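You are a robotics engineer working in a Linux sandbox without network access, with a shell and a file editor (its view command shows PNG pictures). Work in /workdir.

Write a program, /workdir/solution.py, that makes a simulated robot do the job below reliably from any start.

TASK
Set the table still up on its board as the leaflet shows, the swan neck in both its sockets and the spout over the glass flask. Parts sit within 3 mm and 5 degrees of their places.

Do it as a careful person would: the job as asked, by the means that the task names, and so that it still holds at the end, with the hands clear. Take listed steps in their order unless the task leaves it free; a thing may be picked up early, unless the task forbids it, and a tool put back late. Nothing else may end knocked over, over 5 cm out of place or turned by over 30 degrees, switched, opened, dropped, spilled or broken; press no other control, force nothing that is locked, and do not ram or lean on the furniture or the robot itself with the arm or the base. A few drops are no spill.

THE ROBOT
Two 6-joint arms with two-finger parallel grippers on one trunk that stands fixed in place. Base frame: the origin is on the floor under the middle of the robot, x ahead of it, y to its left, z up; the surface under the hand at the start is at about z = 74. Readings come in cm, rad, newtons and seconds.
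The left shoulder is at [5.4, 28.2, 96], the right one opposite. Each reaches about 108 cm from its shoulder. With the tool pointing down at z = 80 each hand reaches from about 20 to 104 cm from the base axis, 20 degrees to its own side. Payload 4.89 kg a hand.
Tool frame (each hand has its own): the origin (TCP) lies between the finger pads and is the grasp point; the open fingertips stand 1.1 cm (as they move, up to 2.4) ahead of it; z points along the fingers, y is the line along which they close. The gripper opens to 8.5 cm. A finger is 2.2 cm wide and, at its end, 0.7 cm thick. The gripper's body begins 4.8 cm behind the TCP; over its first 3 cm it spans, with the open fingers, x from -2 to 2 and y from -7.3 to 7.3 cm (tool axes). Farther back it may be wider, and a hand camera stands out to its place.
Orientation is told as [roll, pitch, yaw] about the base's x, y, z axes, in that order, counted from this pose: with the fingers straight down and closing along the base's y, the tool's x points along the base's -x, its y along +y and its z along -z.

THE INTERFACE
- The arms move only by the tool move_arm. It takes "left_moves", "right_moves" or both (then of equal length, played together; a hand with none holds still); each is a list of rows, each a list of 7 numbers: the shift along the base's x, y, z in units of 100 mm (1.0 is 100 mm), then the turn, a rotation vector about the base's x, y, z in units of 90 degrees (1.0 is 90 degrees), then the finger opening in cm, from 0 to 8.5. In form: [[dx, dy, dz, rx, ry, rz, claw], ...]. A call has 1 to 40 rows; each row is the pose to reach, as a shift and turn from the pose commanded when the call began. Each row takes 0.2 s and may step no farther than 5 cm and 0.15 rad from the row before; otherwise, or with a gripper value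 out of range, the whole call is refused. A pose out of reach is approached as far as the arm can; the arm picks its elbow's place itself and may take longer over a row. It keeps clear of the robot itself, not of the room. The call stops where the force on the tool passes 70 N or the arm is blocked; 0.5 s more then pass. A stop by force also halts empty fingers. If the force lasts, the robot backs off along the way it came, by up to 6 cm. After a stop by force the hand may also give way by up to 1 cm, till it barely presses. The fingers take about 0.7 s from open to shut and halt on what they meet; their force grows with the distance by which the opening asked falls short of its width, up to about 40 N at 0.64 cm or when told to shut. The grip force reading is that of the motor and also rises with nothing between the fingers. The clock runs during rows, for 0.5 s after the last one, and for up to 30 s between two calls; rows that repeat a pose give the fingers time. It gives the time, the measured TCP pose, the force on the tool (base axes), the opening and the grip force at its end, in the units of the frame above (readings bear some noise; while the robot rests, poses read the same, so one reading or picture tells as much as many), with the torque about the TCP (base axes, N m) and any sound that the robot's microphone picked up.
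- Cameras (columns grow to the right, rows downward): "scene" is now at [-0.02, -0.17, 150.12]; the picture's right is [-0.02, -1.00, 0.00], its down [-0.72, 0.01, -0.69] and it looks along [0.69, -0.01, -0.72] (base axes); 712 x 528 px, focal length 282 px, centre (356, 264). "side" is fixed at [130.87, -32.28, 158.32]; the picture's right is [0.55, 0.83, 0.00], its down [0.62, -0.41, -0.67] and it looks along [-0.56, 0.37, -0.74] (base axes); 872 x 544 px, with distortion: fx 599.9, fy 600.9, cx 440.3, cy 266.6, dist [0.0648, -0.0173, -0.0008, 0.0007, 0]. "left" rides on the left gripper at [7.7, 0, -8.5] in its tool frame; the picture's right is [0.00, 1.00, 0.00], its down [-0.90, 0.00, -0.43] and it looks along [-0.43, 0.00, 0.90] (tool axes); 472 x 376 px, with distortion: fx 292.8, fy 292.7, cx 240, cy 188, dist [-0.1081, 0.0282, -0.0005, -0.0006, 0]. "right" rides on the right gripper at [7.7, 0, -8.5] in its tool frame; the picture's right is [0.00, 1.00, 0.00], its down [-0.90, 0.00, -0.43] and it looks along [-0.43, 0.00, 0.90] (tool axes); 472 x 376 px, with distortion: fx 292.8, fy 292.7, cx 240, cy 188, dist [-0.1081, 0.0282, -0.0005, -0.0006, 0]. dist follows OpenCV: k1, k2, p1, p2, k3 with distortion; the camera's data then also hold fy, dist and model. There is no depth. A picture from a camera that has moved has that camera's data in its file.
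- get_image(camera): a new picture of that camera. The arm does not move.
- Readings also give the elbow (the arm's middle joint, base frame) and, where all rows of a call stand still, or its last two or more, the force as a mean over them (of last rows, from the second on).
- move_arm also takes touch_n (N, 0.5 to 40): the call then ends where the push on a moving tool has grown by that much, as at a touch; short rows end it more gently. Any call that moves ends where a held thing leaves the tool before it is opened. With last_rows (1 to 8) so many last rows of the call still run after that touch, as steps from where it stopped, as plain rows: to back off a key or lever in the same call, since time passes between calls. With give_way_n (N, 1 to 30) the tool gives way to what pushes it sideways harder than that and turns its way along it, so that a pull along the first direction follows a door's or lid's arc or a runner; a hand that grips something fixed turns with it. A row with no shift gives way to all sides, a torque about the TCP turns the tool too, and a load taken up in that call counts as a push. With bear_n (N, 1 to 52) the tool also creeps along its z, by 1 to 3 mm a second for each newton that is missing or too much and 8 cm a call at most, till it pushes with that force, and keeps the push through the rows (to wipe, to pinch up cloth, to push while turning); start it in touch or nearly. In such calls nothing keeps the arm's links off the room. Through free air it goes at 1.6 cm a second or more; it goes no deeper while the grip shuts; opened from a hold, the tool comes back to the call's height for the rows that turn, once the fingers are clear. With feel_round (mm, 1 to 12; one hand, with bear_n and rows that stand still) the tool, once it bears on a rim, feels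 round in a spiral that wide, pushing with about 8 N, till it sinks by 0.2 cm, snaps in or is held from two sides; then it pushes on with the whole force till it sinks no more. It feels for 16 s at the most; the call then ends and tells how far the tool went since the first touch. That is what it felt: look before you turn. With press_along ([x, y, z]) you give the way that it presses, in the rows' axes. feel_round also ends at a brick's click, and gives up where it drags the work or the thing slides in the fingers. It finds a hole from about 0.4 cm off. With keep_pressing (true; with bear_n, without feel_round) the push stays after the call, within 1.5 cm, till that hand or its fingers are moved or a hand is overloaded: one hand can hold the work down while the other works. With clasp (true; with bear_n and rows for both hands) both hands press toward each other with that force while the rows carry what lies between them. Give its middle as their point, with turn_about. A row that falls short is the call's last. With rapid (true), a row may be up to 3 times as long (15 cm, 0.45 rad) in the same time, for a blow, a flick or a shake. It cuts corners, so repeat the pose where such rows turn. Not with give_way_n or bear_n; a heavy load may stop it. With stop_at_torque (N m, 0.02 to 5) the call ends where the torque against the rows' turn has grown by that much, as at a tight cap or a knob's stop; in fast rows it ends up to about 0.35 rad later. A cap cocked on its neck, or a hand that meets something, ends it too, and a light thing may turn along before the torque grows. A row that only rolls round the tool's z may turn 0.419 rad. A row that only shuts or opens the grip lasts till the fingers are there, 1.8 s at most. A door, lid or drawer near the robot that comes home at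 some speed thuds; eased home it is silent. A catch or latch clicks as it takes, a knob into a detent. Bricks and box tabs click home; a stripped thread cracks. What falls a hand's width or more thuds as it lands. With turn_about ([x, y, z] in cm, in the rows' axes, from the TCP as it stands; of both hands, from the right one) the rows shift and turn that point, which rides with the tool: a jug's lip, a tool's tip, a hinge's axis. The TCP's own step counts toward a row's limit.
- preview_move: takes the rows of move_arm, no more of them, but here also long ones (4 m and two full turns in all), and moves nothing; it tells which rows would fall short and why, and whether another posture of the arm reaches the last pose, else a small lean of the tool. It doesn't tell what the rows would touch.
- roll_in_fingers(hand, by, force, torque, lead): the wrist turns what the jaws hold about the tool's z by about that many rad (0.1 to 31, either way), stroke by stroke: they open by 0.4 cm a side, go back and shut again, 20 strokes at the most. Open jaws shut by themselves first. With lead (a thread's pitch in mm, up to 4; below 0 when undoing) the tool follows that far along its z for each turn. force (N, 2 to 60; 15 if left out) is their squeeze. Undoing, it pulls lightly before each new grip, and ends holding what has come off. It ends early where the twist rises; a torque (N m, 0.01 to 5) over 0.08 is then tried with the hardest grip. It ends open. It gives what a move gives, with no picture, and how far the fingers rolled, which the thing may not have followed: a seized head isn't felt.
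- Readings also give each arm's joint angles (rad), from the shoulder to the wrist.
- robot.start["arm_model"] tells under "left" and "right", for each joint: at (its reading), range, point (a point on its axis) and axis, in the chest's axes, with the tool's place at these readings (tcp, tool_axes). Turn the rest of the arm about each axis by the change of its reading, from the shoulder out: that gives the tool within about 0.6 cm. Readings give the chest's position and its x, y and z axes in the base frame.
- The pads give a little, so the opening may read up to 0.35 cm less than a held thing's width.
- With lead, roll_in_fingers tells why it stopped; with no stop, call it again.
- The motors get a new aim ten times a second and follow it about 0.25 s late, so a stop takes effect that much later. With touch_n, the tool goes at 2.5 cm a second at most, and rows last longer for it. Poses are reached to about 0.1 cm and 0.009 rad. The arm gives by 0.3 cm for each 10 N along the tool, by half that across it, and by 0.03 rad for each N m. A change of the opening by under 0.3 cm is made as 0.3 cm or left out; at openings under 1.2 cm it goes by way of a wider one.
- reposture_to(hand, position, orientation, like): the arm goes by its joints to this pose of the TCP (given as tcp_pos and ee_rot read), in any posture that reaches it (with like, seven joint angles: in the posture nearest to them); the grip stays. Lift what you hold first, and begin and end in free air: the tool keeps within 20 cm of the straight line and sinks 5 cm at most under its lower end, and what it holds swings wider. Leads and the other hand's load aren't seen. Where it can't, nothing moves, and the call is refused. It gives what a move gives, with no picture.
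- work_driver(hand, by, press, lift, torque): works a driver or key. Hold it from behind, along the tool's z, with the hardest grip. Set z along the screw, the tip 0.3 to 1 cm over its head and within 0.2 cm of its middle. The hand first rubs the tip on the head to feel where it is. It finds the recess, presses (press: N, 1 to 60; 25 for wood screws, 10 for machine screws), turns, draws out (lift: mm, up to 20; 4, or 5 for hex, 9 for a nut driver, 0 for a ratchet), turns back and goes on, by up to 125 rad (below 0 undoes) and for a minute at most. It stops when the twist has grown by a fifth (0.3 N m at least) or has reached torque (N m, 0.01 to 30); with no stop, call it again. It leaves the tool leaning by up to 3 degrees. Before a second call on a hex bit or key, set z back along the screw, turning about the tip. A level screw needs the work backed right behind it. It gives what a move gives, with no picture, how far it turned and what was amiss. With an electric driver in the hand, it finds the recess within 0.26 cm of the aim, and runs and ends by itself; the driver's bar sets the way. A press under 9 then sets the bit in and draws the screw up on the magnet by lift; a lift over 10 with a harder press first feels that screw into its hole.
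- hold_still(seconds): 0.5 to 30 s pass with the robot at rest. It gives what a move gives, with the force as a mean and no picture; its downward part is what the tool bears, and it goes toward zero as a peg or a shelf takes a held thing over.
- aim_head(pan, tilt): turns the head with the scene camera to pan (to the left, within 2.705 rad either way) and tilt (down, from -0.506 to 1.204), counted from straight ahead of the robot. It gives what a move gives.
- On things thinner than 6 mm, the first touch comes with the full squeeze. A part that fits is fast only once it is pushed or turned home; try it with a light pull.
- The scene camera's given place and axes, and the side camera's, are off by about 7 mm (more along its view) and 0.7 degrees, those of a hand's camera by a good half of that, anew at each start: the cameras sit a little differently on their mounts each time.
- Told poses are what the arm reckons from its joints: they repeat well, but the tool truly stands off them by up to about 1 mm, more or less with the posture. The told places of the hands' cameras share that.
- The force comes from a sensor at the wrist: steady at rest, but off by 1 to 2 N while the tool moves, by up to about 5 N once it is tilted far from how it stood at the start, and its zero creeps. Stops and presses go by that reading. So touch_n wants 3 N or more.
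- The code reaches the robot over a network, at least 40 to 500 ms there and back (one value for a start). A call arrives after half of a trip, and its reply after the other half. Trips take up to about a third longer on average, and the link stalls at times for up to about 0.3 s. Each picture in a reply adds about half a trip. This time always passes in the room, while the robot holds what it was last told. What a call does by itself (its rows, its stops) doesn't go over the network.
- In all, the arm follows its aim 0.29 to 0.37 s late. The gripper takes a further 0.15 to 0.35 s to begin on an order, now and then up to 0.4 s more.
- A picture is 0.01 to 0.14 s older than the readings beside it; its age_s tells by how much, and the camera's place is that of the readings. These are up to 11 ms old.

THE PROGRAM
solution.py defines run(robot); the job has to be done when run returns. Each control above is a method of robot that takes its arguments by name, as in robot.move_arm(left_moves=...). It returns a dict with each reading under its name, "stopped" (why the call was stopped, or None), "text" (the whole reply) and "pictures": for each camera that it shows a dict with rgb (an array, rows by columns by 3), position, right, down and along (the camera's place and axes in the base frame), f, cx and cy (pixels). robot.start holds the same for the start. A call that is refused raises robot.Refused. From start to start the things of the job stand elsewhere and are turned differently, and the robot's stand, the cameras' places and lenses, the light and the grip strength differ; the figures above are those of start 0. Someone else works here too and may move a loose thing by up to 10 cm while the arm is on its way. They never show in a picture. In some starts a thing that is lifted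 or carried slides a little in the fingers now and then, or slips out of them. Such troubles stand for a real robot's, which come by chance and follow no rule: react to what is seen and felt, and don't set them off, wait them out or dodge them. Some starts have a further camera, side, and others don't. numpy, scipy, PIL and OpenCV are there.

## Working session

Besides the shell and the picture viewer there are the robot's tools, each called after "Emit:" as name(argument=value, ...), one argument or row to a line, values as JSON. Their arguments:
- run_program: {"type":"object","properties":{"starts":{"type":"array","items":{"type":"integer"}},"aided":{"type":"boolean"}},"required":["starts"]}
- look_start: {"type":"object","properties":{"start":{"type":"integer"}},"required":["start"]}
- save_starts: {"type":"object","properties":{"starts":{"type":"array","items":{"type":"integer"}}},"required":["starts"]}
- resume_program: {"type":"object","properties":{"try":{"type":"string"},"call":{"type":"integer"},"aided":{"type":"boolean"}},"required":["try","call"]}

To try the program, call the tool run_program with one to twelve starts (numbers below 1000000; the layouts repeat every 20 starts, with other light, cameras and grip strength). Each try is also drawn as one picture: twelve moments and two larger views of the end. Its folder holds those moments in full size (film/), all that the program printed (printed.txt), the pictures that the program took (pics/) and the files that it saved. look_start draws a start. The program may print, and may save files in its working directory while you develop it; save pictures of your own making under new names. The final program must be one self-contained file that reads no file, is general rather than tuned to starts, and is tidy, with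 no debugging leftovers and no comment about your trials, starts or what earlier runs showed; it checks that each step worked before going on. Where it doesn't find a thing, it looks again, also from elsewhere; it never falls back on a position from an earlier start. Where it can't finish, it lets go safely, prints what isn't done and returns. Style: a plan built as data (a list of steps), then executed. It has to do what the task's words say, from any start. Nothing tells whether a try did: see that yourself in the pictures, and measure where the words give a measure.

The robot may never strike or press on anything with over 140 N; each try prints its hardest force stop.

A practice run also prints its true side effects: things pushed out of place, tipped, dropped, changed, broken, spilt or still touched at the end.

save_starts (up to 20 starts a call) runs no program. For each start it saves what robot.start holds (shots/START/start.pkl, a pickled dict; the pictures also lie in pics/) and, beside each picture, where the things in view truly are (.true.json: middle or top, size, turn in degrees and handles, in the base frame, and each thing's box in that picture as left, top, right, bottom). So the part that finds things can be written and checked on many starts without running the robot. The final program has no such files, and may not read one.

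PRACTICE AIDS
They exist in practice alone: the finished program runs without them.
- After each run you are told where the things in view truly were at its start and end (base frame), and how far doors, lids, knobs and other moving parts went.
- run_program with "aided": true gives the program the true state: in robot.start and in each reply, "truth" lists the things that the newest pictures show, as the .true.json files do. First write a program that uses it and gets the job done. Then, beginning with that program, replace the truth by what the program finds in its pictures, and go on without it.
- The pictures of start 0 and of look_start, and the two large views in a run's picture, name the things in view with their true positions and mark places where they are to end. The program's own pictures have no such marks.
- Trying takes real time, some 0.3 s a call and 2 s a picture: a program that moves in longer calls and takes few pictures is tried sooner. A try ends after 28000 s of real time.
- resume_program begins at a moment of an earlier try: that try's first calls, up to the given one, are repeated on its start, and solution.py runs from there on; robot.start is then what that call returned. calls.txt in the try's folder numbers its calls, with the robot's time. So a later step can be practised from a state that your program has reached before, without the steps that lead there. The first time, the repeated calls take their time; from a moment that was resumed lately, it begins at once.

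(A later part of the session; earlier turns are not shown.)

```bash
cd /workdir && cat src/d_view.py; cat dev/hooks.py dev/neckdrop.py dev/mk.sh
```

```text
# ---------------------------------------------------------------- pictures

MID_TABLE = np.array(list(itertools.product(range(54, 86), range(-48, 49), [TABLE_Z])))


def ramp(values, zero, one):
    return np.clip((values - zero) / (one - zero), 0, 1)


def sample(image, pixels):
    pixels = pixels.astype(np.float32)
    return cv2.remap(image, pixels[..., 0], pixels[..., 1], cv2.INTER_LINEAR, borderMode=cv2.BORDER_REPLICATE)


def finger_tip(opening):
    """How far the fingertips stand ahead of the TCP."""
    return np.sqrt(5.7 ** 2 - (opening / 2 - 0.6) ** 2) - 3.28


@lru_cache(maxsize=64)
def finger_bars(opening):
    """The fingers and their links as bars: each one's frame in the tool, its half sizes, its half width at its end."""
    tip, half = finger_tip(opening), opening / 2
    inner, outer = (half + 0.75, tip - 4.45), (half + 2.55, tip - 5.1)
    swing = np.arcsin((half - 0.6) / 5.7) - 0.58
    crank = (3.06 + 3.17 * np.cos(swing), -8.35 - 3.17 * np.sin(swing))
    links = [((half + 0.35, tip - 0.35), (half + 0.35, tip - 3.5), 0.35, 1.1, 1.1),
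             ((half + 0.95, tip - 1.7), (half + 0.95, tip - 4.4), 0.35, 0.7, 0.7),
             (inner, outer, 0.4, 0.8, 0.8), (outer, crank, 0.5, 1.1, 1.3), (inner, (1.3, -7.75), 0.5, 1.3, 2.1)]
    bars = []
    for (start, end, thick, wide, flare), side in itertools.product(links, (-1, 1)):
        (y, z), (run, rise) = np.add(start, end) / 2, np.subtract(end, start)
        frame = pose((0, side * y, z), (np.arctan2(rise, side * run), 0, 0))
        bars.append((frame, np.array([wide, np.hypot(run, rise) / 2 + 0.35, thick]), flare))
    return bars


class Camera:
    """What is known of a camera: its true pose in its told frame, and how the table's paint looks to it."""

    def __init__(self):
        self.mount = np.eye(4)
        self.certainty = np.diag(np.repeat([0.45, 0.008], 3) ** -2.0)
        self.paint = None


class View:
    """One picture with its camera, and the hand that carries it, if any."""

    def __init__(self, picture, camera, tool=None, opening=8.5):
        axes = np.stack([picture["right"], picture["down"], picture["along"]], 1)
        self.told = pose(picture["position"], Rotation.from_matrix(axes).as_rotvec())
        self.camera, self.tool, self.opening = camera, tool, opening
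        self.focal = np.array([picture["f"], picture.get("fy", picture["f"])])
        self.centre = np.array([picture["cx"], picture["cy"]])
        self.lens = np.array(picture.get("dist", np.zeros(5)), float)
        self.rgb = np.asarray(picture["rgb"])[..., :3]
        self.size = np.array(self.rgb.shape[1::-1])
        r, g, b = np.moveaxis(np.log(cv2.GaussianBlur(self.rgb.astype(np.float32), (0, 0), 0.6) + 25), 2, 0)
        self.tones = np.dstack([(r + 2 * g + b) / 4, (r - b) * 0.9, (g - (r + b) / 2) * 1.2])

    @property
    def frame(self):
        return self.told @ self.camera.mount

    @cached_property
    def stuffs(self):
        """For each pixel how much it looks like each stuff; the last layer is 0 where the hand hides the room."""
        small = cv2.resize(self.tones, None, fx=0.25, fy=0.25, interpolation=cv2.INTER_AREA)
        free = ~self.behind_fingers(self.points_at(np.indices(small.shape[1::-1]).T.reshape(-1, 2) * 4 + 1.5, 40))
        if self.camera.paint is None:
            pixels = self.project(MID_TABLE[~self.behind_fingers(MID_TABLE)])
            self.camera.paint = np.median(sample(self.tones, pixels[None, self.within(pixels)])[0], 0)
        tones, paint = small.reshape(-1, 3)[free], self.camera.paint
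        for width in (0.08, 0.05):
            alike = tones[(np.abs(tones - paint) < np.array([8, 1, 0.5]) * width).all(1)]
            paint = np.median(alike, 0) if len(alike) > 500 else paint
        self.camera.paint = (self.camera.paint + paint) / 2
        light, warm, green = np.moveaxis(self.tones - paint, 2, 0)
        wood = ramp(warm, 0.2, 0.35) * ramp(warm, 0.9, 0.7) * ramp(green, 0.05, 0) * ramp(light, -1.3, -0.9)
        glass = ramp(green, 0.04, 0.1) * ramp(warm, 0.16, 0.06)
        paper = ramp(green, -0.02, -0.05) * ramp(warm, 0.04, 0.1) * ramp(warm, 0.42, 0.3) * ramp(light, -0.9, -0.6)
        metal = np.maximum(ramp(warm, 0.15, 0.4) * (1 - 0.45 * wood), 0.7 * ramp(light, -1.1, -1.5))
        iron = ramp(light, -0.45, -0.8) * ramp(warm, 0.35, 0.2)
        table = ramp(warm, 0.25, 0.1) * ramp(light, -0.95, -0.55) * (1 - glass) * (1 - paper)
        free = cv2.resize(free.reshape(small.shape[:2]).astype(np.float32), tuple(self.size))
        return (np.dstack([table, metal, iron, wood, glass, paper, 1 + 0 * table]) * free[..., None]).astype(np.float32)

    def project(self, points):
        local = carry(inverse(self.frame), points)
        flat = np.clip(local[..., :2] / np.maximum(local[..., 2:], 0.1), -3, 3)
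        x, y = flat[..., 0], flat[..., 1]
        k1, k2, p1, p2, k3 = self.lens
        rr = np.minimum(x * x + y * y, 2.0)
        gain = 1 + rr * (k1 + rr * (k2 + rr * k3))
        curved = np.stack([x * gain + 2 * p1 * x * y + p2 * (rr + 2 * x * x),
                           y * gain + 2 * p2 * x * y + p1 * (rr + 2 * y * y)], -1)
        return curved * self.focal + self.centre

    def points_at(self, pixels, depth):
        flat = cv2.undistortPoints(((pixels - self.centre) / self.focal)[:, None], np.eye(3), self.lens)[:, 0]
        return carry(self.frame, depth * np.c_[flat, np.ones(len(flat))])

    def within(self, pixels, margin=0):
        return ((pixels >= margin) & (pixels <= self.size - 1 - margin)).all(-1)

    def behind_fingers(self, points):
        hidden = np.zeros(len(points), bool)
        if self.tool is not None:
            for frame, size, _ in finger_bars(round(self.opening, 1)):
                back = inverse(self.tool @ frame)
                near, far = ray_spans(carry(back, points), carry(back, self.frame[:3, 3]), -size - 0.08, size + 0.08)
                hidden |= far > near
        return hidden

    def shows(self, points, things):
        """Which points are hidden neither by the hand nor by the things."""
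        eye = self.frame[:3, 3]
        seen = ~self.behind_fingers(points)
        for name, frame in things.items():
            back, shape = inverse(frame), SHAPES[name]
            local, local_eye = carry(back, points), carry(back, eye)
            off_ray = np.linalg.norm(np.cross(shape.middle - local_eye, unit(local - local_eye)), axis=1)
            asked = seen & (off_ray < shape.radius)
            if asked.any():
                seen[asked] = ~shape.hides(local[asked], local_eye)
        return seen

    def edges(self, name, things, reach):
        """Pairs the visible edge points of one of the things with edges in the picture.

        Gives the points, their outward normals in the picture, how far out the picture's edge lies
        and how much to trust it; None where too little is in view.
        """
        shape, frame = SHAPES[name], things[name]
        middle = carry(frame, shape.middle)
        extent = shape.radius * self.focal[0] / np.linalg.norm(middle - self.frame[:3, 3])
        if not self.within(self.project(middle), -1.5 * extent):
            return None
        points, along, away, stuff = shape.edges(carry(inverse(frame), self.frame[:3, 3]))
        points, along, away = carry(frame, points), along @ frame[:3, :3].T, away @ frame[:3, :3].T
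        pixels = self.project(points)
        keep = np.flatnonzero(self.within(pixels, 4))
        keep = keep[thinned(np.c_[pixels[keep], points[keep] @ self.frame[:3, 2] * 6], 2 + reach / 2)]
        keep = keep[self.shows(points[keep] + 0.06 * away[keep], things)]
        if len(keep) < 12:
            return None
        points, pixels = points[keep], pixels[keep]
        normals = unit(self.project(points + 0.01 * along[keep]) - pixels)[:, ::-1] * [1, -1]
        normals[((self.project(points + 0.01 * away[keep]) - pixels) * normals).sum(1) < 0] *= -1
        return points, normals, *self.nearest_edges(pixels, normals, stuff[keep], reach)

    def nearest_edges(self, pixels, normals, stuff, reach):
        span = int(np.ceil(reach * 1.5)) + 1
        steps = np.arange(-span - 0.5, span + 0.75, 0.5)
        lines = pixels[:, None] + steps[:, None] * normals[:, None]
        sideways = normals[:, None, ::-1] * [1, -1]
        tones = sum(sample(self.tones, lines + side * sideways) for side in (-1.3, 0, 1.3)) / 3
        strength = np.linalg.norm(tones[:, 2:] - tones[:, :-2], axis=-1)
        before, here, after, steps = strength[:, :-2], strength[:, 1:-1], strength[:, 2:], steps[2:-2]
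        own = sample(self.stuffs, lines)[np.arange(len(lines)), :, stuff]
        fading = np.where(stuff[:, None] == UNSEEN, 0, own[:, :-4] - own[:, 4:])
        sense = ramp(fading, -0.35, -0.1)
        merit = np.sqrt(here) * ((here > before) & (here >= after)) * np.exp(-0.5 * (steps / reach) ** 2)
        merit *= (0.15 + sense) * (1 + np.clip(fading, 0, 0.5))
        best = np.arange(len(pixels)), merit.argmax(1)
        bend = np.minimum(before[best] - 2 * here[best] + after[best], -1e-6)
        offsets = steps[best[1]] + np.clip(0.25 * (before[best] - after[best]) / bend, -0.5, 0.5)
        return offsets, ramp(here[best], 0.015, 0.085) * (merit[best] > 0) * (0.2 + 0.8 * sense[best])


# ---- dev hooks
import pickle as _pk, sys as _sys, time as _time, traceback as _tb
_FULL=dict(burner='spirit burner',sieve='brass sieve',trivet='iron trivet',boiler='copper boiler',column='copper column',dome='onion dome',flask='glass flask',cooler='copper cooler',neck='swan neck pipe',rest='pipe rest',board='still board',leaflet='leaflet')
_LOG=[];_T={};_J=[];_OUT=open('log.txt','w')
def _p(*a): print(*a,file=_OUT,flush=True)
def _r(a,n=2): return np.round(a,n).tolist()
def _stack(): return '/'.join(f.name for f in _tb.extract_stack() if f.name in Job.__dict__ and f.name not in('look','do','work','advance'))
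def tool_of(o,h): return pose(o[h+'_tcp_pos'],Rotation.from_euler('xyz',o[h+'_ee_rot']).as_rotvec())@DOWNWARD
def _true(o,tool):
    t=[t for t in o.get('truth') or [] if len(_J)>1 and t['name']==_FULL.get(_J[1])]
    if not t: return ''
    t=t[0]; return 'TRUE %s y%d t%d z%s'%(t['centre'],t['yaw'],t['tilt'],t['foot_top_z'][0])+(' inhand %s'%_r(carry(inverse(tool),t['centre']),1) if tool is not None and _J[0].load is not None else '')
def _err(k,f):
    t=_T.get(_FULL[k])
    if not t: return ''
    y=np.radians(t['yaw']); c=np.array([*t['centre'][:2],t['foot_top_z'][0]])
    if k=='cooler': c[:2]-=1.72*np.array([np.cos(y),np.sin(y)])
    fold=KINDS[k].fold
    return '%s err %s %s'%(k,_r(f[:3,3]-c),'%.1f'%np.degrees(wrapped(yaw_of(f)-y,2*np.pi/fold)) if fold else '')
class _Robot:
    def __init__(s,r): s.r=r; s.start=r.start; s.Refused=r.Refused; s.n=0; s.t=0
    def __getattr__(s,k):
        def f(**kw):
            o=getattr(s.r,k)(**kw); s.n+=1; j=_J[0]; s.t=o.get('time',s.t)
            if k=='get_image':
                h=kw['camera']; p=dict(o['pictures'][h]); a=[a for a in j.arms if a.hand==h]
                for t in o.get('truth') or []: _T[t['name']]=t
                p.update(tag=_stack(),cam=h,truth=o.get('truth'),tool=a[0].tool if a else None,w=a[0].opening if a else 8.5,call=s.n,part=_J[1] if len(_J)>1 else None,
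                  things=dict(j.things),held=j.load.held if j.load else None,mount=j.cameras[h].mount,paint=j.cameras[h].paint,certainty=j.cameras[h].certainty,table=j.table); _LOG.append(p)
                _p(s.n,'  look',len(_LOG)-1,p['tag'],_true(o,a[0].tool if a else None))
            else:
                h=[q[:-6] for q in kw if q.endswith('_moves')]; h=h[0] if h else s.__dict__.get('h','left'); s.h=h
                _p(s.n,' ',k[:4],h[0],len(kw.get(h+'_moves',[])),_stack(),'t',o['time'],o[h+'_tcp_pos'],'F',o[h+'_wrist_force'],'M',o[h+'_torque'],'w',o[h+'_grip_width'],o[h+'_grip_force'],(o['stopped'] or '').replace('the force on the tool changed by as much as was asked; the commanded pose now lies on the row','touch')[:160],_true(o,tool_of(o,h)) if j.load is not None else '',*[f'{q}={o[q]}' for q in o if 'sound' in q or 'hear' in q])
                for t in o.get('truth') or []: _T[t['name']]=t
                for l in o['text'].split('\n'):
                    if any(w in l for w in('sound','thud','heard','click','microphone')) and 'truth' not in l: _p('     TEXT',l[:300])
            return o
        return f
def _wrap(name,after):
    old=getattr(Job,name)
    def new(self,*a,**k):
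        if name=='do': _J[1:]=[a[0].part]; _p('==',a[0].part)
        try: o=old(self,*a,**k)
        except Exception as e:
            if not hasattr(e,'told'): e.told=1; _p('   TROUBLE',e if isinstance(e,Trouble) else _tb.format_exc())
            raise
        after(self,o,*a); return o
    setattr(Job,name,new)
_init=Job.__init__
def _i(self,r): _J[:]=[self]; _init(self,r)
Job.__init__=_i
_SUM=[]
def _lower(j,o,tool): a=j.load.arm; h=(a.tool-tool)[2,3]; _p('   lower high %.2f'%h,'xy',_r((a.tool-tool)[:2,3]),'turn',_r(turn_between(tool,a.tool),3)); _SUM.append('%s%.2f'%(j.load.name[:3],h))
_wrap('lower',_lower)
_wrap('do',lambda *a:None); _wrap('work',lambda *a:None); _wrap('unload',lambda *a:None)
_wrap('review',lambda j,o:_p('   NOTE review',[(k[:3],)+tuple(_r(np.array(match([View(p,j.cameras[p['cam']],p['tool'],p['w']) for p in _LOG[-3:]],j.things,k)[1::4]))) for k in PARTS]))
_wrap('approach',lambda j,o,step:_p('   move',o[0].arm.hand,'cost %.1f'%o[0].cost,'tilt %.0f'%np.degrees(np.arcsin(-o[0].take[2,0])),'w',o[0].width,o[1]))
_wrap('refind',lambda j,o,name,view,*a:_p('   refind 0',_err(name,j.things[name]),_r(match([view],j.things,name)[1:])))
_wrap('line_up',lambda j,o,step:_p('   line_up',_err(step.part,j.load.frame),*[_err(k,j.things[k]) for k in step.on]))
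_wrap('watch',lambda j,o:j.load.name=='neck' and _p('   NOTE watch',len(o),_r(carry(j.load.frame,SHAPES['neck'].middle)-_T[_FULL['neck']]['centre']),'y%.1f'%np.degrees(wrapped(yaw_of(j.load.frame)-np.radians(_T[_FULL['neck']]['yaw']))),'t%.1f'%np.degrees(lean_of(j.load.frame)),_T[_FULL['neck']]['tilt']))
_wrap('search',lambda j,o,name:(_p('   NOTE search',_err(name,j.things[name]),'lean %.0f'%np.degrees(lean_of(j.things[name])),name in j.done),_EV.append('search '+name[:3]+('=done' if name in j.done else ''))))
_EV=[]
_fs=Load.follow
def _fs2(self,view):
    h=self.held; o=_fs(self,view)
    if h is not self.held: _p('   NOTE slid',_r((self.held-h)[:3,3]),_r(np.degrees(turn_between(h,self.held)),1)); _EV.append('slid '+self.name[:3])
    return o
Load.follow=_fs2
def _final(r):
    for t in r.r.get_image(camera='scene').get('truth') or []: _T[t['name']]=t
    if 'still board' not in _T: return
    b=_T['still board']; B=pose([*b['centre'][:2],74],UP*np.radians(b['yaw'])); out=[]
    for st in PLAN:
        t=_T.get(_FULL[st.part]); y=np.radians(t['yaw']); c=np.array([*t['centre'][:2],t['foot_top_z'][0]])
        if st.part=='cooler': c[:2]-=1.72*np.array([np.cos(y),np.sin(y)])
        d=carry(inverse(B),c)-st.seat; fold=KINDS[st.part].fold
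        a=np.degrees(wrapped(y-yaw_of(B),2*np.pi/fold)) if fold else 0
        out.append('%s %.2f'%(st.part[:3],np.linalg.norm(d))+(' y%.0f'%a if abs(a)>1.5 else '')+(' t%d'%t['tilt'] if t['tilt'] else '')); _p('FINAL',st.part,_r(d),a,t['tilt'])
    print('final',', '.join(out))
_run=run
def run(robot):
    r=_Robot(robot)
    try: _run(r)
    except Trouble: pass
    finally:
        _pk.dump(_LOG,open('shots.pkl','wb')); _p(' '.join(_SUM)); print('highs',*[q for q in _SUM if abs(float(q[3:]))>.2],'|',', '.join(_EV)); _final(r)

import random as _rnd
_LEFT=[3]; _fo=Arm.follow; MOST_TRIES=14; MOST_REPEATS=6
def _follow(self,way,claw=None,**o):
    j=_J[0]
    if j.load and j.load.arm is self and j.load.name=='neck' and _LEFT[0] and _stack().endswith('hover/travel') and len(way)>8 and (not toppled(j.load.source) or _rnd.random()<.3):
        _LEFT[0]-=1; name='neck'; k=min(int(len(way)*_rnd.uniform(0,.6)),len(way)-1,34); w=way[:k+5]+[way[-1]]*max(0,k+5-len(way))
        rows=[[*((t[:3,3]-self.aim[:3,3])/10).tolist(),*(turn_between(self.aim,t)/(np.pi/2)).tolist(),0. if i<k else float(min(self.opening+2.5,8.5))] for i,t in enumerate(w)]
        self.reading=self.robot.move_arm(**{self.hand+'_moves':rows}); self.aim=w[-1]; self.claw=rows[-1][-1]; self.reading=self.robot.hold_still(seconds=2)
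        self.robot.get_image(camera='scene'); t=_T[_FULL[name]]
        print('DROP %d/%d h%.0f'%(k,len(way),(way[min(k+1,len(way)-1)]@j.load.held)[2,3]-74),'-> tilt',t['tilt'],t['centre'],'call',self.robot.n)
        self.reading['stopped']='left the tool'
        raise Trouble('dropped')
    return _fo(self,way,claw,**o)
Arm.follow=_follow
cd /workdir; cat src/[a-g]_*.py "$@" > solution.py; python -c "import solution" ; rm -f log.txt
```

```bash
cd /workdir && cat src/d_wfind.py
```

```text
# ---------------------------------------------------------------- finding and measuring

CELL = 0.5
LEVEL = 1.5
WIDE, CLOSE = (9, 7, 5, 4, 3, 3, 2, 1.5), (5, 4, 3, 2, 1.5, 1.5)

# How a thing may differ from its guess: spreads of three shifts and three turns in the anchor's frame.
Leeway = namedtuple("Leeway", "anchor spreads")


def standing(name, frame, shift=2.0, turn=0.3, height=0.02, lean=0.0):
    turn = 0.0 if KINDS[name].fold == 0 and lean_of(frame) < 0.3 else turn
    return Leeway(pose(frame[:3, 3]), np.array([shift, shift, height, lean, lean, turn]))


def twist_rows(frame, points, gradients):
    """How the pixel offsets change as the points are shifted and turned in the given frame."""
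    return np.c_[gradients @ frame[:3, :3], np.cross(points - frame[:3, 3], gradients) @ frame[:3, :3]]


def fit(views, things, leeways, reaches=WIDE, learn=False):
    """Lays the edges of the things with a leeway on those in the views. Gives their poses.

    With learn, the cameras' mounts are corrected along with them.
    """
    cameras = list({id(view.camera): view.camera for view in views}.values()) if learn else []
    slots = {key: slice(6 * index, 6 * index + 6) for index, key in enumerate([*leeways, *cameras])}
    scales = np.concatenate([leeway.spreads for leeway in leeways.values()] + [np.ones(6)] * len(cameras))
    prior = block_diag(np.eye(6 * len(leeways)), *[camera.certainty for camera in cameras])
    state, placed, mounts = np.zeros(len(scales)), dict(things), [camera.mount for camera in cameras]
    for reach in reaches:
        normal, pull = prior.copy(), -prior @ state
        for view, name in itertools.product(views, leeways):
            if not (paired := view.edges(name, placed, reach)):
                continue
            points, normals, offsets, trust = paired
            pixels = view.project(points)
            weights = 0.2 * trust / (1 + (2 * offsets / reach) ** 2) ** 2
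            gradients = np.stack([((view.project(points + 1e-3 * axis) - pixels) * normals).sum(1) * 1e3
                                  for axis in np.eye(3)], 1)
            rows = np.zeros((len(points), len(state)))
            rows[:, slots[name]] = twist_rows(placed[name] @ inverse(things[name]) @ leeways[name].anchor,
                                              points, gradients)
            if learn:
                rows[:, slots[view.camera]] = -twist_rows(view.frame, points, gradients)
            rows *= scales
            normal += rows.T @ (rows * weights[:, None])
            pull += rows.T @ (weights * offsets)
        state += np.linalg.solve(normal, pull)
        moves = {key: pose(*np.split((state * scales)[slot], 2)) for key, slot in slots.items()}
        for name, (anchor, _) in leeways.items():
            placed[name] = anchor @ moves[name] @ inverse(anchor) @ things[name]
        for camera, mount in zip(cameras, mounts):
            camera.mount = mount @ moves[camera]
    for camera in cameras:
        doubt = np.linalg.inv(normal)[slots[camera], slots[camera]]
        camera.certainty = np.linalg.inv(doubt + np.diag(np.repeat([0.01, 0.0003], 3) ** 2))
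    return {name: placed[name] for name in leeways}


class Match(namedtuple("Match", "frame edges crown inside outside points")):
    """How well views bear out a thing at a pose: its edges, those of its upper part, its colour, its surroundings."""

    @property
    def score(self):
        return self.edges * ramp(self.inside, -0.3, 0.7) * ramp(self.outside, 0.2, 0.9)

    @property
    def evidence(self):
        return (self.edges - 0.4) * self.points


def agreement(offsets, trust):
    return np.sqrt(trust) * np.exp(-0.5 * (offsets / 0.9) ** 2)


def match(views, things, name):
    shape, frame = SHAPES[name], things[name]
    index = shape.sparse[shape.stuff[shape.sparse] != UNSEEN]
    index = index[::1 + len(index) // 300]
    skin, outward = carry(frame, (shape.points + 0.1 * shape.normals)[index]), shape.normals[index] @ frame[:3, :3].T
    edges, crown, inside, outside = ([np.zeros(0)] for _ in range(4))
    for view in views:
        if not (paired := view.edges(name, things, 1.5)):
            continue
        points, normals, offsets, trust = paired
        edges.append(agreement(offsets, trust))
        crown.append(edges[-1][points[:, 2] > 0.6 * skin[:, 2].max() + 0.4 * skin[:, 2].min()])
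        seen = view.within(view.project(skin)) & ((outward * unit(view.frame[:3, 3] - skin)).sum(1) > 0.35)
        seen[seen] = view.shows(skin[seen], things)
        columns, rows = np.round(view.project(skin[seen])).astype(int).T
        inside.append(view.stuffs[rows, columns, shape.stuff[index[seen]]])
        beyond = view.project(points) + 2.5 * normals
        beyond = beyond[view.shows(view.points_at(beyond, 100), things)]
        if len(beyond):
            outside.append(1 - sample(view.stuffs, beyond[None])[0, :, shape.stuff[0]])
    edges, crown, inside, outside = map(np.concatenate, (edges, crown, inside, outside))
    return Match(frame, edges.sum() / (len(edges) + 5), crown.sum() / (len(crown) + 3), inside.sum() / (len(inside) + 2),
                 (outside.sum() + 2) / (len(outside) + 2), len(edges))


def best_views(views, point, most):
    """The views that show a point from nearest, with the hand out of the way."""
    ring = point + 3 * np.array([[1, 0, 0], [-1, 0, 0], [0, 1, 0], [0, -1, 0], [0, 0, 1]])
    merits = [(view.within(view.project(ring)) & ~view.behind_fingers(ring)).mean() ** 2
              / np.linalg.norm(view.frame[:3, 3] - point) for view in views]
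    return [views[index] for index in np.argsort(merits)[::-1][:most] if merits[index] > 0]


class Chart:
    """What the views show above each spot of the table, level by level."""

    def __init__(self, views, low=(25, -75), high=(130, 75), on_wood=False):
        self.views, self.on_wood, self.levels = views, on_wood, {}
        self.spots = np.stack(np.meshgrid(*[np.arange(a, b, CELL) for a, b in zip(low, high)], [TABLE_Z],
                                          indexing="ij"), -1)[:, :, 0]

    def level(self, index):
        if index not in self.levels:
            total = np.zeros((*self.spots.shape[:2], UNSEEN + 1), np.float32)
            for view in self.views:
                pixels = view.project(self.spots + UP * index * LEVEL)
                total += sample(view.stuffs, pixels) * view.within(pixels)[..., None]
            self.levels[index] = np.moveaxis(total / (total[..., -1:] + 0.15), 2, 0).copy()
        return self.levels[index]

    def table(self):
        """The table top's lowest and highest x and y."""
        labels, _ = ndimage.label(ndimage.binary_opening(self.level(0)[TABLE] > 0.5, iterations=3))
        top = labels == 1 + np.bincount(labels.ravel(), minlength=2)[1:].argmax()
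        ends = []
        for mask, marks in ((top.T, self.spots[:, 0, 0]), (top, self.spots[0, :, 1])):
            runs = np.array([marks[row][[0, -1]] for row in mask if row.sum() > 40] or [marks[[0, -1]]])
            ends.append((np.percentile(runs[:, 0], 35), np.percentile(runs[:, 1], 65)))
        return np.array(ends).T

    def votes(self, name, stance):
        """For each spot, how much it looks as if the thing stood there with bare table round it."""
        shape = SHAPES[name]
        points, stuff = carry(stance, shape.points[shape.sparse]), shape.stuff[shape.sparse]
        half = int(np.abs(points[:, :2]).max() / CELL) + 7
        cells = np.round(points[:, :2] / CELL).astype(int) + half
        levels = np.round(points[:, 2] / LEVEL).astype(int)
        voting = (stuff != UNSEEN) & ((shape.normals[shape.sparse] @ stance[2, :3]) > -0.5)
        weights = shape.weights * voting / (shape.weights @ voting)
        inside = 0
        for level, kind in set(zip(levels[voting], stuff[voting])):
            kernel, chosen = np.zeros((2 * half + 1,) * 2, np.float32), (levels == level) & (stuff == kind)
            np.add.at(kernel, tuple(cells[chosen].T), weights[chosen])
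            inside = inside + cv2.filter2D(self.level(level)[kind], -1, kernel, borderType=cv2.BORDER_CONSTANT)
        if TABLE in stuff:
            return inside
        bare = np.ones((2 * half + 1,) * 2, bool)
        bare[tuple(cells[voting].T)] = False
        distance = ndimage.distance_transform_edt(ndimage.binary_opening(bare, iterations=2, border_value=1)) * CELL
        ring = ((distance > 0.6) & (distance < 2.2)).astype(np.float32)
        ground = np.minimum(self.level(0)[TABLE] + self.level(1)[WOOD] * self.on_wood, 1)
        around = cv2.filter2D(ground, -1, ring / ring.sum(), borderType=cv2.BORDER_CONSTANT)
        return inside * (0.15 + around)

    def guesses(self, name, stance=np.eye(4), turns=None):
        """Spots where a thing may stand in the given way, best first, each as its likeliest poses."""
        if turns is None:
            fold = KINDS[name].fold if lean_of(stance) < 0.3 else 1
            turns = np.radians(np.arange(0, 360 / fold, 5 if SHAPES[name].radius > 9 else 10) if fold else [0])
        stances = [spun(turn) @ stance for turn in turns]
        votes = np.stack([self.votes(name, turned) for turned in stances])
        best = votes.max(0)
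        peaks = np.argwhere((best == ndimage.maximum_filter(best, 9)) & (best > max(0.5 * best.max(), 0.08)))
        for row, column in peaks[np.argsort(-best[tuple(peaks.T)])]:
            window = np.s_[max(row - 2, 0):row + 3, max(column - 2, 0):column + 3]
            near, spots = votes[:, window[0], window[1]].reshape(len(turns), -1), self.spots[window].reshape(-1, 3)
            tops = near.max(1)
            ways = np.flatnonzero((tops == ndimage.maximum_filter(tops, 5, mode="wrap")) & (tops > 0.85 * tops.max()))
            yield [pose(spots[near[way].argmax()]) @ stances[way] for way in ways[np.argsort(-tops[ways])][:5]]


def settled(views, things, name, guesses, reaches=WIDE, **spreads):
    """The best match of a thing, fitted from each of the guesses."""
    views, matches = best_views(views, carry(guesses[0], SHAPES[name].middle), 4), []
    for guess in guesses:
        placed = {**things, name: guess}
        placed.update(fit(views, placed, {name: standing(name, guess, **spreads)}, reaches))
        matches.append(match(views, placed, name))
    return max(matches, key=lambda found: found.evidence)


def refined(views, things, name, frame, pivot):
    """The best match of a thing near a pose, fitted again and again from small shifts and turns about a point."""
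    chance, anchor, best = np.random.default_rng(0), pose(pivot), None
    for _ in range(4):
        jolts = [pose(*chance.normal(0, [[0.35], [0.11]], (2, 3))) for _ in range(10)]
        guesses = [frame] + [anchor @ jolt @ inverse(anchor) @ frame for jolt in jolts]
        found = settled(views, things, name, guesses, (11, *WIDE), height=1.0, lean=0.3)
        if best and found.evidence < best.evidence + 3:
            break
        best, frame = found, found.frame
    return best


def lookalikes(name, frame):
    """The poses in which a thing looks the same."""
    steps = KINDS[name].fold or 24
    return np.array([frame @ spun(2 * np.pi * step / steps) for step in range(steps)])


def skin_of(things, fine=False):
    skins = [carry(frame, SHAPES[name].points[SHAPES[name].fine if fine else SHAPES[name].sparse])
             for name, frame in things.items()]
    return np.concatenate([np.zeros((0, 3)), *skins])


def top_of(name, frame):
    return skin_of({name: frame})[:, 2].max()


def apart(name, first, second):
    """How far any point of a thing lies apart in two poses."""
    return np.linalg.norm(skin_of({name: first}) - skin_of({name: second}), axis=1).max()


def without(things, *names):
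    return {name: frame for name, frame in things.items() if name not in names}


def overlaps(name, frame, things):
    """Whether a thing at this pose would share its footprint with one of the things."""
    others = skin_of(things)
    gaps, _ = cKDTree(others[others[:, 2] > TABLE_Z + 0.1, :2]).query(skin_of({name: frame})[:, :2])
    return (gaps < 0.5).mean() > 0.2


def identify(chart, things, names, least=0.22):
    """Finds the named things upright on the spots that the known things leave free; surest first."""
    options = []
    for name in names:
        spots = (poses for poses in itertools.islice(chart.guesses(name), 25) if not overlaps(name, poses[0], things))
        options += [(name, settled(chart.views, things, name, poses)) for poses in itertools.islice(spots, 5)]
    found = {}
    for name, option in sorted(options, key=lambda pair: -pair[1].score):
        if name not in found and option.score > least and not overlaps(name, option.frame, {**things, **found}):
            found[name] = option.frame
    return found


@lru_cache
def stances_of(name):
    """The likeliest poses in which a part can rest on a flat top at the origin."""
    shape, stances = SHAPES[name], [np.eye(4)]
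    middle = shape.points[shape.fine].mean(0)
    planes = ConvexHull(shape.points[shape.sparse] - middle).equations
    feet = -planes[:, :3] * planes[:, 3:]
    stable = planes[(feet @ planes[:, :3].T + planes[:, 3]).max(1) < 0.02]
    for *down, depth in stable[np.argsort(-stable[:, 3])]:
        ups = np.array([stance[2, :3] for stance in stances])
        if down[2] < 0.7 and (lookalikes(name, np.eye(4))[:, :3, :3] @ down @ ups.T).min() > -np.cos(0.5):
            turn = pose(turn=Rotation.align_vectors([-UP], [down])[0].as_rotvec())
            stances.append(pose(-depth * UP) @ turn @ pose(-middle))
    return stances[:5]


def beyond_board(board, points):
    """How far points lie outside the board's outline."""
    return (np.abs(carry(inverse(board), points)[..., :2]) - (14.5, 6.5)).max(-1)


def neck_guesses(chart, things):
    """Poses of the neck along which the views show copper that none of the things accounts for."""
    spots = chart.spots[:, :, None] + np.arange(0, 28, CELL)[:, None] * UP
    known = skin_of({name: frame for name, frame in things.items() if SHAPES[name].stuff[0] == METAL}, fine=True)
    total = 0
    for view in chart.views:
        free, pixels = np.ones(view.size[::-1], np.float32), view.project(known)
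        free[tuple(np.round(pixels[view.within(pixels)]).astype(int).T[::-1])] = 0
        layers = np.dstack([ramp(view.stuffs[..., METAL], 0.4, 0.9), view.stuffs[..., UNSEEN]])
        pixels = view.project(spots.reshape(len(spots), -1, 3))
        total += sample(layers * cv2.erode(free, np.ones((5, 5)))[..., None], pixels) * view.within(pixels)[..., None]
    copper = np.pad((total[..., 0] / (total[..., 1] + 0.4)).reshape(spots.shape[:3]) ** 2, 20)
    copper = ndimage.maximum_filter(copper, 2) + copper
    middle = np.mean(NECK_RUN, 0)
    turns = Rotation.random(6000, random_state=0).as_matrix()
    offsets = np.round((NECK_LINE - middle) @ turns.transpose(0, 2, 1) / CELL).astype(int) @ (np.array(copper.strides) // copper.itemsize)
    options = []
    for seed in np.argsort(-copper.ravel())[:1500]:
        scores = copper.ravel()[seed + offsets].mean(1)
        place = spots[0, 0, 0] + CELL * (np.array(np.unravel_index(seed, copper.shape)) - 20)
        options.append((scores.max(), pose(place, Rotation.from_matrix(turns[scores.argmax()]).as_rotvec()) @ pose(-middle)))
    chosen = []
    for _, frame in sorted(options, key=lambda option: -option[0]):
        if len(chosen) < 12 and all(apart("neck", frame, other) > 1.5 for other in chosen):
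            chosen.append(frame)
    return [[frame] for frame in chosen]


def identify_fallen(chart, things, name):
    """Finds a part in any pose on the table or the board, by edges that the other things don't account for."""
    views, solid = chart.views, cKDTree(skin_of(without(things, "board"), fine=True))
    known = [cKDTree(np.concatenate([np.zeros((1, 2))] + [view.project(paired[0]) for other in things
                                                          if (paired := view.edges(other, things, 0.5))]))
             for view in views]

    def possible(frame, give):
        skin = skin_of({name: frame})
        floor = TABLE_Z + BOARD_TOP * (beyond_board(things["board"], skin) < -give)
        return (solid.query(skin)[0] < 0.3).mean() < 0.12 and (skin[:, 2] - floor).min() > -0.6

    def evidence(frame):
        total = 0
        for view, tree in zip(views, known):
            if paired := view.edges(name, {**things, name: frame}, 1.5):
                total += (agreement(*paired[2:]) - 0.3)[tree.query(view.project(paired[0]))[0] > 2].sum()
        return total

    guesses = neck_guesses(chart, things) if name == "neck" else []
    for stance, height in () if guesses else itertools.product(stances_of(name), (0, BOARD_TOP)):
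        spots = (poses[:3] for poses in chart.guesses(name, raised(stance, height)) if possible(poses[0], 2)
                 and not (height and beyond_board(things["board"], carry(poses[0], SHAPES[name].middle)) > 1.5))
        guesses += itertools.islice(spots, 4)
    options = [settled(views, things, name, poses, (13, 11, *WIDE), height=0.5, lean=0.15) for poses in guesses]
    merits = [evidence(option.frame) * ramp(option.score, 0, 0.3) * possible(option.frame, 0.5) for option in options]
    if max(merits, default=0) < 40:
        return {}
    frame = options[np.argmax(merits)].frame
    if name == "neck":
        frame = refined(views, things, name, frame, carry(frame, SHAPES[name].middle)).frame
    elif lean_of(frame) < 0.14 and beyond_board(things["board"], skin_of({name: frame})).min() > 0:
        frame = settled(views, things, name, [set_upright(frame, TABLE_Z)]).frame
    return {name: frame}


def askew(name, seat):
    """Ways in which a part may sit badly: the neck leaning in its sockets, another part caught on a rim."""
    if name == "neck":
        high, low = np.add(NECK_ENDS, 1.2 * UP)
        return [seat @ pose(low, unit(high - low) * lean) @ pose(-low) for lean in (-0.24, -0.12, 0.12, 0.24)]
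    return [raised(seat, 0.8) @ pose(turn=0.3 * spun(way)[:3, 0]) for way in np.radians(range(0, 360, 60))]


def find_seated(views, things, name, seats):
    """The best match of a part at one of the seats: upright, or askew where that shows clearly better."""
    upright = settled(views, things, name, seats, shift=0.7, turn=0.1)
    guesses = [frame for seat in seats for frame in (seat, *askew(name, seat))]
    leaning = settled(views, things, name, guesses, shift=0.7, turn=0.1, height=0.4, lean=0.1)
    return leaning if leaning.edges > 1.15 * upright.edges else upright


def identify_neck(chart, things):
    """Finds the pipe rest, and the neck if it stands on it."""
    found = identify(chart, things, ["rest"])
    if found:
        turned = [found["rest"] @ spun(turn) for turn in (0, np.pi)]
        neck = find_seated(chart.views, things, "neck", [raised(rest, NECK_ON_REST) for rest in turned])
        if neck.score > 0.3:
            rest = min(turned, key=lambda frame: np.linalg.norm(turn_between(frame, neck.frame)))
            found = {"rest": rest, "neck": neck.frame}
    return found


def mark_match(views, things, name, frame):
    return match(views, {**things, name: frame, MARKS[name]: frame}, MARKS[name])


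def aim_mark(views, things, name):
    """A part's pose, turned about its axis till its mark lies where the views show it."""
    views, half = best_views(views, things[name][:3, 3], 6), 180 // KINDS[name].fold
    turned = [things[name] @ spun(turn) for turn in np.radians(range(-half, half, 2))]
    return max((mark_match(views, things, name, frame) for frame in turned), key=lambda found: found.evidence).frame


def borne_out(views, things, name, least):
    """Whether the views show a thing's edges at its pose, those of its mark too."""
    if name in MARKS and (mark := mark_match(views, things, name, things[name])).points > 20 and mark.edges < 0.25:
        return False
    return match(views, things, name).edges > least


def recognise(views, parts):
    """Finds the things on the table, and corrects the cameras' mounts by them."""
    found = identify(Chart(views), {}, ["board", "boiler", "trivet"], least=0.1)
    if not found:
        return found
    found = fit(views, found, {name: standing(name, frame) for name, frame in found.items()}, learn=True)
    chart = Chart(views)
    for guess, *_ in itertools.islice(chart.guesses("leaflet", turns=np.radians(np.arange(-135, -45, 3))), 1):
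        found.update(fit(views, {"leaflet": guess}, {"leaflet": standing("leaflet", guess)}, (14, 12, 9, 7, 5, 3)))
    found.update(identify_neck(chart, found))
    found.update(identify(chart, found, [name for name in parts if name not in (*found, "neck")]))
    leeways = {name: standing(name, frame, 0.5, 0.05) for name, frame in without(found, "leaflet").items()}
    near = [view for view in views if view.tool is not None]
    for camera in {view.camera for view in near}:
        camera.certainty = Camera().certainty
        fit([view for view in near if view.camera is camera], found, leeways, CLOSE, learn=True)
    found.update(fit(near, found, leeways, CLOSE[2:]))
    found.update({name: aim_mark(near, found, name) for name in MARKS if name in found})
    return found
```

```bash
cd /workdir && sh dev/mk.sh && wc -l solution.py && cp solution.py /tmp/sol_clean_1.py && rm -rf /tmp/src_bak_3 && cp -r src /tmp/src_bak_3
```

```text
1805 solution.py
```

Emit:
run_program(
  starts=[40,41,42,43,44,45],
)

```text
start 40: the program ran to its end; ended at 817 s after 379 calls; force stops 0; side effects: none; picture: runs/025_start40/film.png
truly, at the start (base frame, cm): still board middle [83.9, -11.2, 79.1], turned -172.0 degrees; spirit burner middle [55.8, 27.7, 75.7], turned 12.0 degrees; iron trivet middle [82.4, 22.3, 76.2], turned 114.0 degrees; copper boiler middle [65.4, 26.0, 77.5], turned -87.0 degrees; brass sieve middle [61.2, 6.7, 75.7], turned 71.0 degrees; copper column middle [86.4, 39.4, 76.5], turned -179.0 degrees; onion dome middle [59.2, -10.6, 76.9], turned -7.0 degrees; copper cooler middle [60.5, -29.0, 78.5], turned 102.0 degrees; swan neck pipe middle [91.3, -33.7, 80.2], turned -75.0 degrees; glass flask middle [74.9, -28.1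, 76.5], turned -103.0 degrees; pipe rest middle [91.3, -33.7, 77.7], turned -75.0 degrees
truly, at the end (base frame, cm): still board middle [83.9, -11.2, 79.1], turned -172.0 degrees; spirit burner middle [91.7, -10.0, 77.5], turned -10.0 degrees; iron trivet middle [91.8, -10.0, 78.0], turned 69.0 degrees; copper boiler middle [91.9, -10.0, 83.2], turned -109.0 degrees; brass sieve middle [91.8, -10.0, 86.8], turned 63.0 degrees; copper column middle [91.9, -10.0, 88.2], turned 129.0 degrees; onion dome middle [91.9, -10.0, 92.6], turned 2.0 degrees; copper cooler middle [77.2, -12.2, 86.3], turned -172.0 degrees; swan neck pipe middle [85.4, -10.9, 94.4], turned -172.0 degrees; glass flask middle [73.0, -12.7, 78.3], turned -95.0 degrees
Setback: the neck does not go in.
The still is set up.

start 41: the program ran to its end; ended at 677 s after 279 calls; force stops 0; side effects: none; picture: runs/025_start41/film.png
truly, at the start (base frame, cm): still board middle [71.9, 12.3, 79.1], turned 91.0 degrees; spirit burner middle [51.8, 11.8, 75.7], turned -150.0 degrees; iron trivet middle [70.2, 37.1, 76.2], turned -74.0 degrees; copper boiler middle [55.6, 41.8, 77.5], turned 168.0 degrees; brass sieve middle [52.9, 20.2, 75.7], turned -153.0 degrees; copper column middle [71.5, 48.8, 76.5], turned 101.0 degrees; onion dome middle [50.4, -8.9, 76.9], turned -21.0 degrees; copper cooler middle [60.4, -19.9, 78.5], turned -158.0 degrees; swan neck pipe middle [78.8, -14.3, 80.2], turned -98.0 degrees; glass flask middle [58.6, 0.4, 76.5], turned -131.0 degrees; pipe rest middle [78.8, -14.3, 77.7], turned -98.0 degrees
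truly, at the end (base frame, cm): still board middle [71.9, 12.3, 79.1], turned 91.0 degrees; spirit burner middle [72.0, 4.3, 77.5], turned -164.0 degrees; iron trivet middle [72.0, 4.2, 78.0], turned -149.0 degrees; copper boiler middle [72.0, 4.2, 83.2], turned 138.0 degrees; brass sieve middle [71.9, 4.2, 86.8], turned -168.0 degrees; copper column middle [72.0, 4.2, 88.2], turned 86.0 degrees; onion dome middle [72.0, 4.2, 92.6], turned -7.0 degrees; copper cooler middle [71.8, 18.9, 86.3], turned 90.0 degrees; swan neck pipe middle [71.9, 10.7, 94.4], turned 91.0 degrees; glass flask middle [71.8, 23.3, 78.3], turned 169.0 degrees
The still is set up.

start 42: the program ran to its end; ended at 784 s after 346 calls; force stops 0; side effects: none; picture: runs/025_start42/film.png
truly, at the start (base frame, cm): still board middle [83.7, -4.0, 79.1], turned -169.0 degrees; spirit burner middle [54.0, 1.0, 75.7], turned -69.0 degrees; iron trivet middle [72.1, 18.7, 76.2], turned 120.0 degrees; copper boiler middle [49.8, 34.6, 77.5], turned -43.0 degrees; brass sieve middle [59.3, 22.2, 75.7], turned -25.0 degrees; copper column middle [69.9, 32.7, 76.5], turned -3.0 degrees; onion dome middle [56.0, 11.7, 76.9], turned -84.0 degrees; copper cooler middle [52.5, -11.9, 78.5], turned 119.0 degrees; swan neck pipe middle [77.6, -28.7, 80.2], turned -97.0 degrees; glass flask middle [53.8, -24.4, 76.5], turned -133.0 degrees; pipe rest middle [77.6, -28.7, 77.7], turned -97.0 degrees; leaflet middle [95.7, 32.9, 87.3], turned -102.0 degrees
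truly, at the end (base frame, cm): still board middle [83.7, -4.0, 79.1], turned -169.0 degrees; spirit burner middle [91.6, -2.5, 77.5], turned -72.0 degrees; iron trivet middle [91.6, -2.5, 78.0], turned 71.0 degrees; copper boiler middle [91.6, -2.5, 83.2], turned -62.0 degrees; brass sieve middle [91.5, -2.5, 86.8], turned -44.0 degrees; copper column middle [91.6, -2.5, 88.2], turned -37.0 degrees; onion dome middle [91.6, -2.5, 92.6], turned -88.0 degrees; copper cooler middle [77.1, -5.2, 86.3], turned -169.0 degrees; swan neck pipe middle [85.2, -3.7, 94.4], turned -170.0 degrees; glass flask middle [72.9, -6.0, 78.3], turned -122.0 degrees
Setback: it slipped out of the fingers.
Setback: it slipped out of the fingers.
The still is set up.

start 43: the program ran to its end; ended at 986 s after 400 calls; force stops 0; side effects: none; picture: runs/025_start43/film.png
truly, at the start (base frame, cm): still board middle [76.3, 4.4, 79.1], turned 1.0 degrees; spirit burner middle [51.3, 13.2, 75.7], turned 155.0 degrees; iron trivet middle [74.6, 23.5, 76.2], turned -166.0 degrees; copper boiler middle [55.0, 46.9, 77.5], turned 151.0 degrees; brass sieve middle [51.0, 33.5, 75.7], turned 18.0 degrees; copper column middle [75.9, 49.0, 76.5], turned 7.0 degrees; onion dome middle [56.2, -30.0, 76.9], turned -138.0 degrees; copper cooler middle [61.9, -18.8, 78.5], turned 161.0 degrees; swan neck pipe middle [77.4, -27.3, 80.2], turned -61.0 degrees; glass flask middle [60.1, -6.9, 76.5], turned -28.0 degrees; pipe rest middle [77.4, -27.3, 77.7], turned -61.0 degrees; leaflet middle [98.5, 36.1, 87.3], turned -84.0 degrees
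truly, at the end (base frame, cm): still board middle [80.9, -2.5, 79.1], turned 0.0 degrees; spirit burner middle [72.9, -2.5, 77.5], turned 157.0 degrees; iron trivet middle [72.9, -2.5, 78.0], turned 120.0 degrees; copper boiler middle [72.9, -2.5, 83.2], turned 106.0 degrees; brass sieve middle [72.9, -2.6, 86.8], turned 19.0 degrees; copper column middle [72.9, -2.6, 88.2], turned -23.0 degrees; onion dome middle [72.9, -2.5, 92.6], turned -124.0 degrees; copper cooler middle [87.6, -2.5, 86.3], turned 0.0 degrees; swan neck pipe middle [79.4, -2.5, 94.4], turned 0.0 degrees; glass flask middle [91.9, -2.5, 78.3], turned -43.0 degrees
Setback: it slipped out of the fingers.
Setback: the burner is not where it was.
Setback: the burner is not where it was.
Setback: the board is not where it was.
The still is set up.

start 44: the program ran to its end; ended at 649 s after 276 calls; force stops 0; side effects: none; picture: runs/025_start44/film.png
truly, at the start (base frame, cm): still board middle [81.1, -3.3, 79.1], turned -167.0 degrees; spirit burner middle [58.9, 5.4, 75.7], turned -84.0 degrees; iron trivet middle [79.5, 26.2, 76.2], turned 1.0 degrees; copper boiler middle [60.5, 34.5, 77.5], turned -73.0 degrees; brass sieve middle [49.0, 18.1, 75.7], turned -178.0 degrees; copper column middle [74.9, 46.8, 76.5], turned -162.0 degrees; onion dome middle [58.2, 16.1, 76.9], turned 126.0 degrees; copper cooler middle [56.1, -21.2, 78.5], turned -144.0 degrees; swan neck pipe middle [81.4, -25.6, 80.2], turned -90.0 degrees; glass flask middle [59.5, -41.1, 76.5], turned 52.0 degrees; pipe rest middle [81.4, -25.6, 77.7], turned -90.0 degrees
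truly, at the end (base frame, cm): still board middle [81.1, -3.3, 79.1], turned -167.0 degrees; spirit burner middle [88.9, -1.5, 77.5], turned -86.0 degrees; iron trivet middle [89.0, -1.5, 78.0], turned -47.0 degrees; copper boiler middle [88.9, -1.6, 83.2], turned -91.0 degrees; brass sieve middle [88.9, -1.6, 86.8], turned 151.0 degrees; copper column middle [88.9, -1.6, 88.2], turned 151.0 degrees; onion dome middle [88.9, -1.6, 92.6], turned 109.0 degrees; copper cooler middle [74.5, -4.8, 86.3], turned -167.0 degrees; swan neck pipe middle [82.6, -3.1, 94.4], turned -167.0 degrees; glass flask middle [70.4, -5.8, 78.3], turned 81.0 degrees
The still is set up.

start 45: the program ran to its end; ended at 725 s after 309 calls; force stops 0; side effects: none; picture: runs/025_start45/film.png
truly, at the start (base frame, cm): still board middle [92.0, -12.3, 79.1], turned -171.0 degrees; spirit burner middle [65.7, 24.7, 75.7], turned -177.0 degrees; iron trivet middle [77.2, 10.2, 76.2], turned -150.0 degrees; copper boiler middle [56.6, 12.6, 77.5], turned -64.0 degrees; brass sieve middle [65.4, -8.0, 75.7], turned 87.0 degrees; copper column middle [76.0, 31.4, 76.5], turned 98.0 degrees; onion dome middle [53.1, -1.5, 76.9], turned 165.0 degrees; copper cooler middle [55.2, -20.9, 78.5], turned -112.0 degrees; swan neck pipe middle [75.2, -41.4, 80.2], turned -119.0 degrees; glass flask middle [63.4, -42.9, 76.5], turned 163.0 degrees; leaflet middle [101.1, 23.8, 87.3], turned -92.0 degrees; pipe rest middle [75.2, -41.4, 77.7], turned -119.0 degrees
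truly, at the end (base frame, cm): still board middle [92.0, -12.3, 79.1], turned -171.0 degrees; spirit burner middle [99.9, -11.0, 77.5], turned -153.0 degrees; iron trivet middle [99.9, -11.0, 78.0], turned -170.0 degrees; copper boiler middle [100.0, -11.0, 83.2], turned -69.0 degrees; brass sieve middle [100.0, -11.0, 86.8], turned 97.0 degrees; copper column middle [99.9, -11.0, 88.2], turned 79.0 degrees; onion dome middle [99.9, -11.0, 92.6], turned 160.0 degrees; copper cooler middle [85.4, -13.5, 86.3], turned -170.0 degrees; swan neck pipe middle [93.5, -12.1, 94.4], turned -171.0 degrees; glass flask middle [81.3, -14.1, 78.3], turned -171.0 degrees
Setback: the trivet is not where it was.
The still is set up.
```

```bash
cd /workdir && ls runs/025_start40 runs/025_start40/film | head -40; cat runs/025_start40/printed.txt; sed -n '300,379p' runs/025_start40/calls.txt | cut -c1-150
```

```text
runs/025_start40:
calls.txt
film
film.png
pics
printed.txt
solution.py

runs/025_start40/film:
00_0s.png
01_22s.png
02_51s.png
03_115s.png
04_156s.png
05_201s.png
06_259s.png
07_343s.png
08_439s.png
09_547s.png
10_677s.png
11_817s.png
Setback: the neck does not go in.
The still is set up.
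300 645.8 s get_image
301 651.2 s move_arm
302 651.3 s get_image
303 651.4 s get_image
304 655.1 s move_arm
305 660.4 s move_arm
306 661.4 s hold_still
307 664.1 s move_arm
308 665.8 s move_arm
309 666.8 s hold_still
310 669.1 s move_arm
311 674.6 s move_arm
312 677.0 s move_arm
313 682.3 s move_arm
314 684.0 s move_arm
315 685.1 s hold_still
316 685.1 s get_image
317 689.5 s move_arm
318 690.3 s move_arm
319 691.4 s hold_still
320 691.5 s get_image
321 698.4 s move_arm
322 699.2 s move_arm
323 700.3 s hold_still
324 700.4 s get_image
325 711.7 s move_arm
326 711.8 s get_image
327 714.9 s move_arm
328 715.0 s get_image
329 716.8 s move_arm
330 720.6 s move_arm
331 720.7 s get_image
332 722.5 s move_arm
333 723.6 s hold_still
334 723.6 s get_image
335 725.9 s move_arm
336 733.5 s move_arm
337 738.5 s move_arm
338 739.6 s hold_still
339 739.6 s get_image
340 739.8 s get_image
341 743.7 s move_arm
342 743.8 s get_image
343 743.9 s get_image
344 747.8 s move_arm
345 753.6 s move_arm
346 754.7 s hold_still
347 754.8 s get_image
348 754.9 s get_image
349 758.9 s move_arm
350 760.0 s hold_still
351 764.4 s move_arm
352 766.9 s move_arm
353 766.9 s get_image
354 769.5 s move_arm
355 771.2 s move_arm
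356 772.3 s hold_still
357 772.3 s get_image
358 776.7 s move_arm
359 777.5 s move_arm
360 778.6 s hold_still
361 778.7 s get_image
362 785.6 s move_arm
363 786.4 s move_arm
364 787.5 s hold_still
365 787.6 s get_image
366 793.2 s move_arm
367 794.1 s move_arm
368 795.1 s hold_still
369 795.2 s get_image
370 799.5 s move_arm
371 800.4 s move_arm
372 801.5 s hold_still
373 801.5 s get_image
374 808.5 s move_arm
375 809.3 s move_arm
376 810.4 s hold_still
377 810.5 s get_image
378 812.5 s move_arm
379 816.9 s move_arm
```

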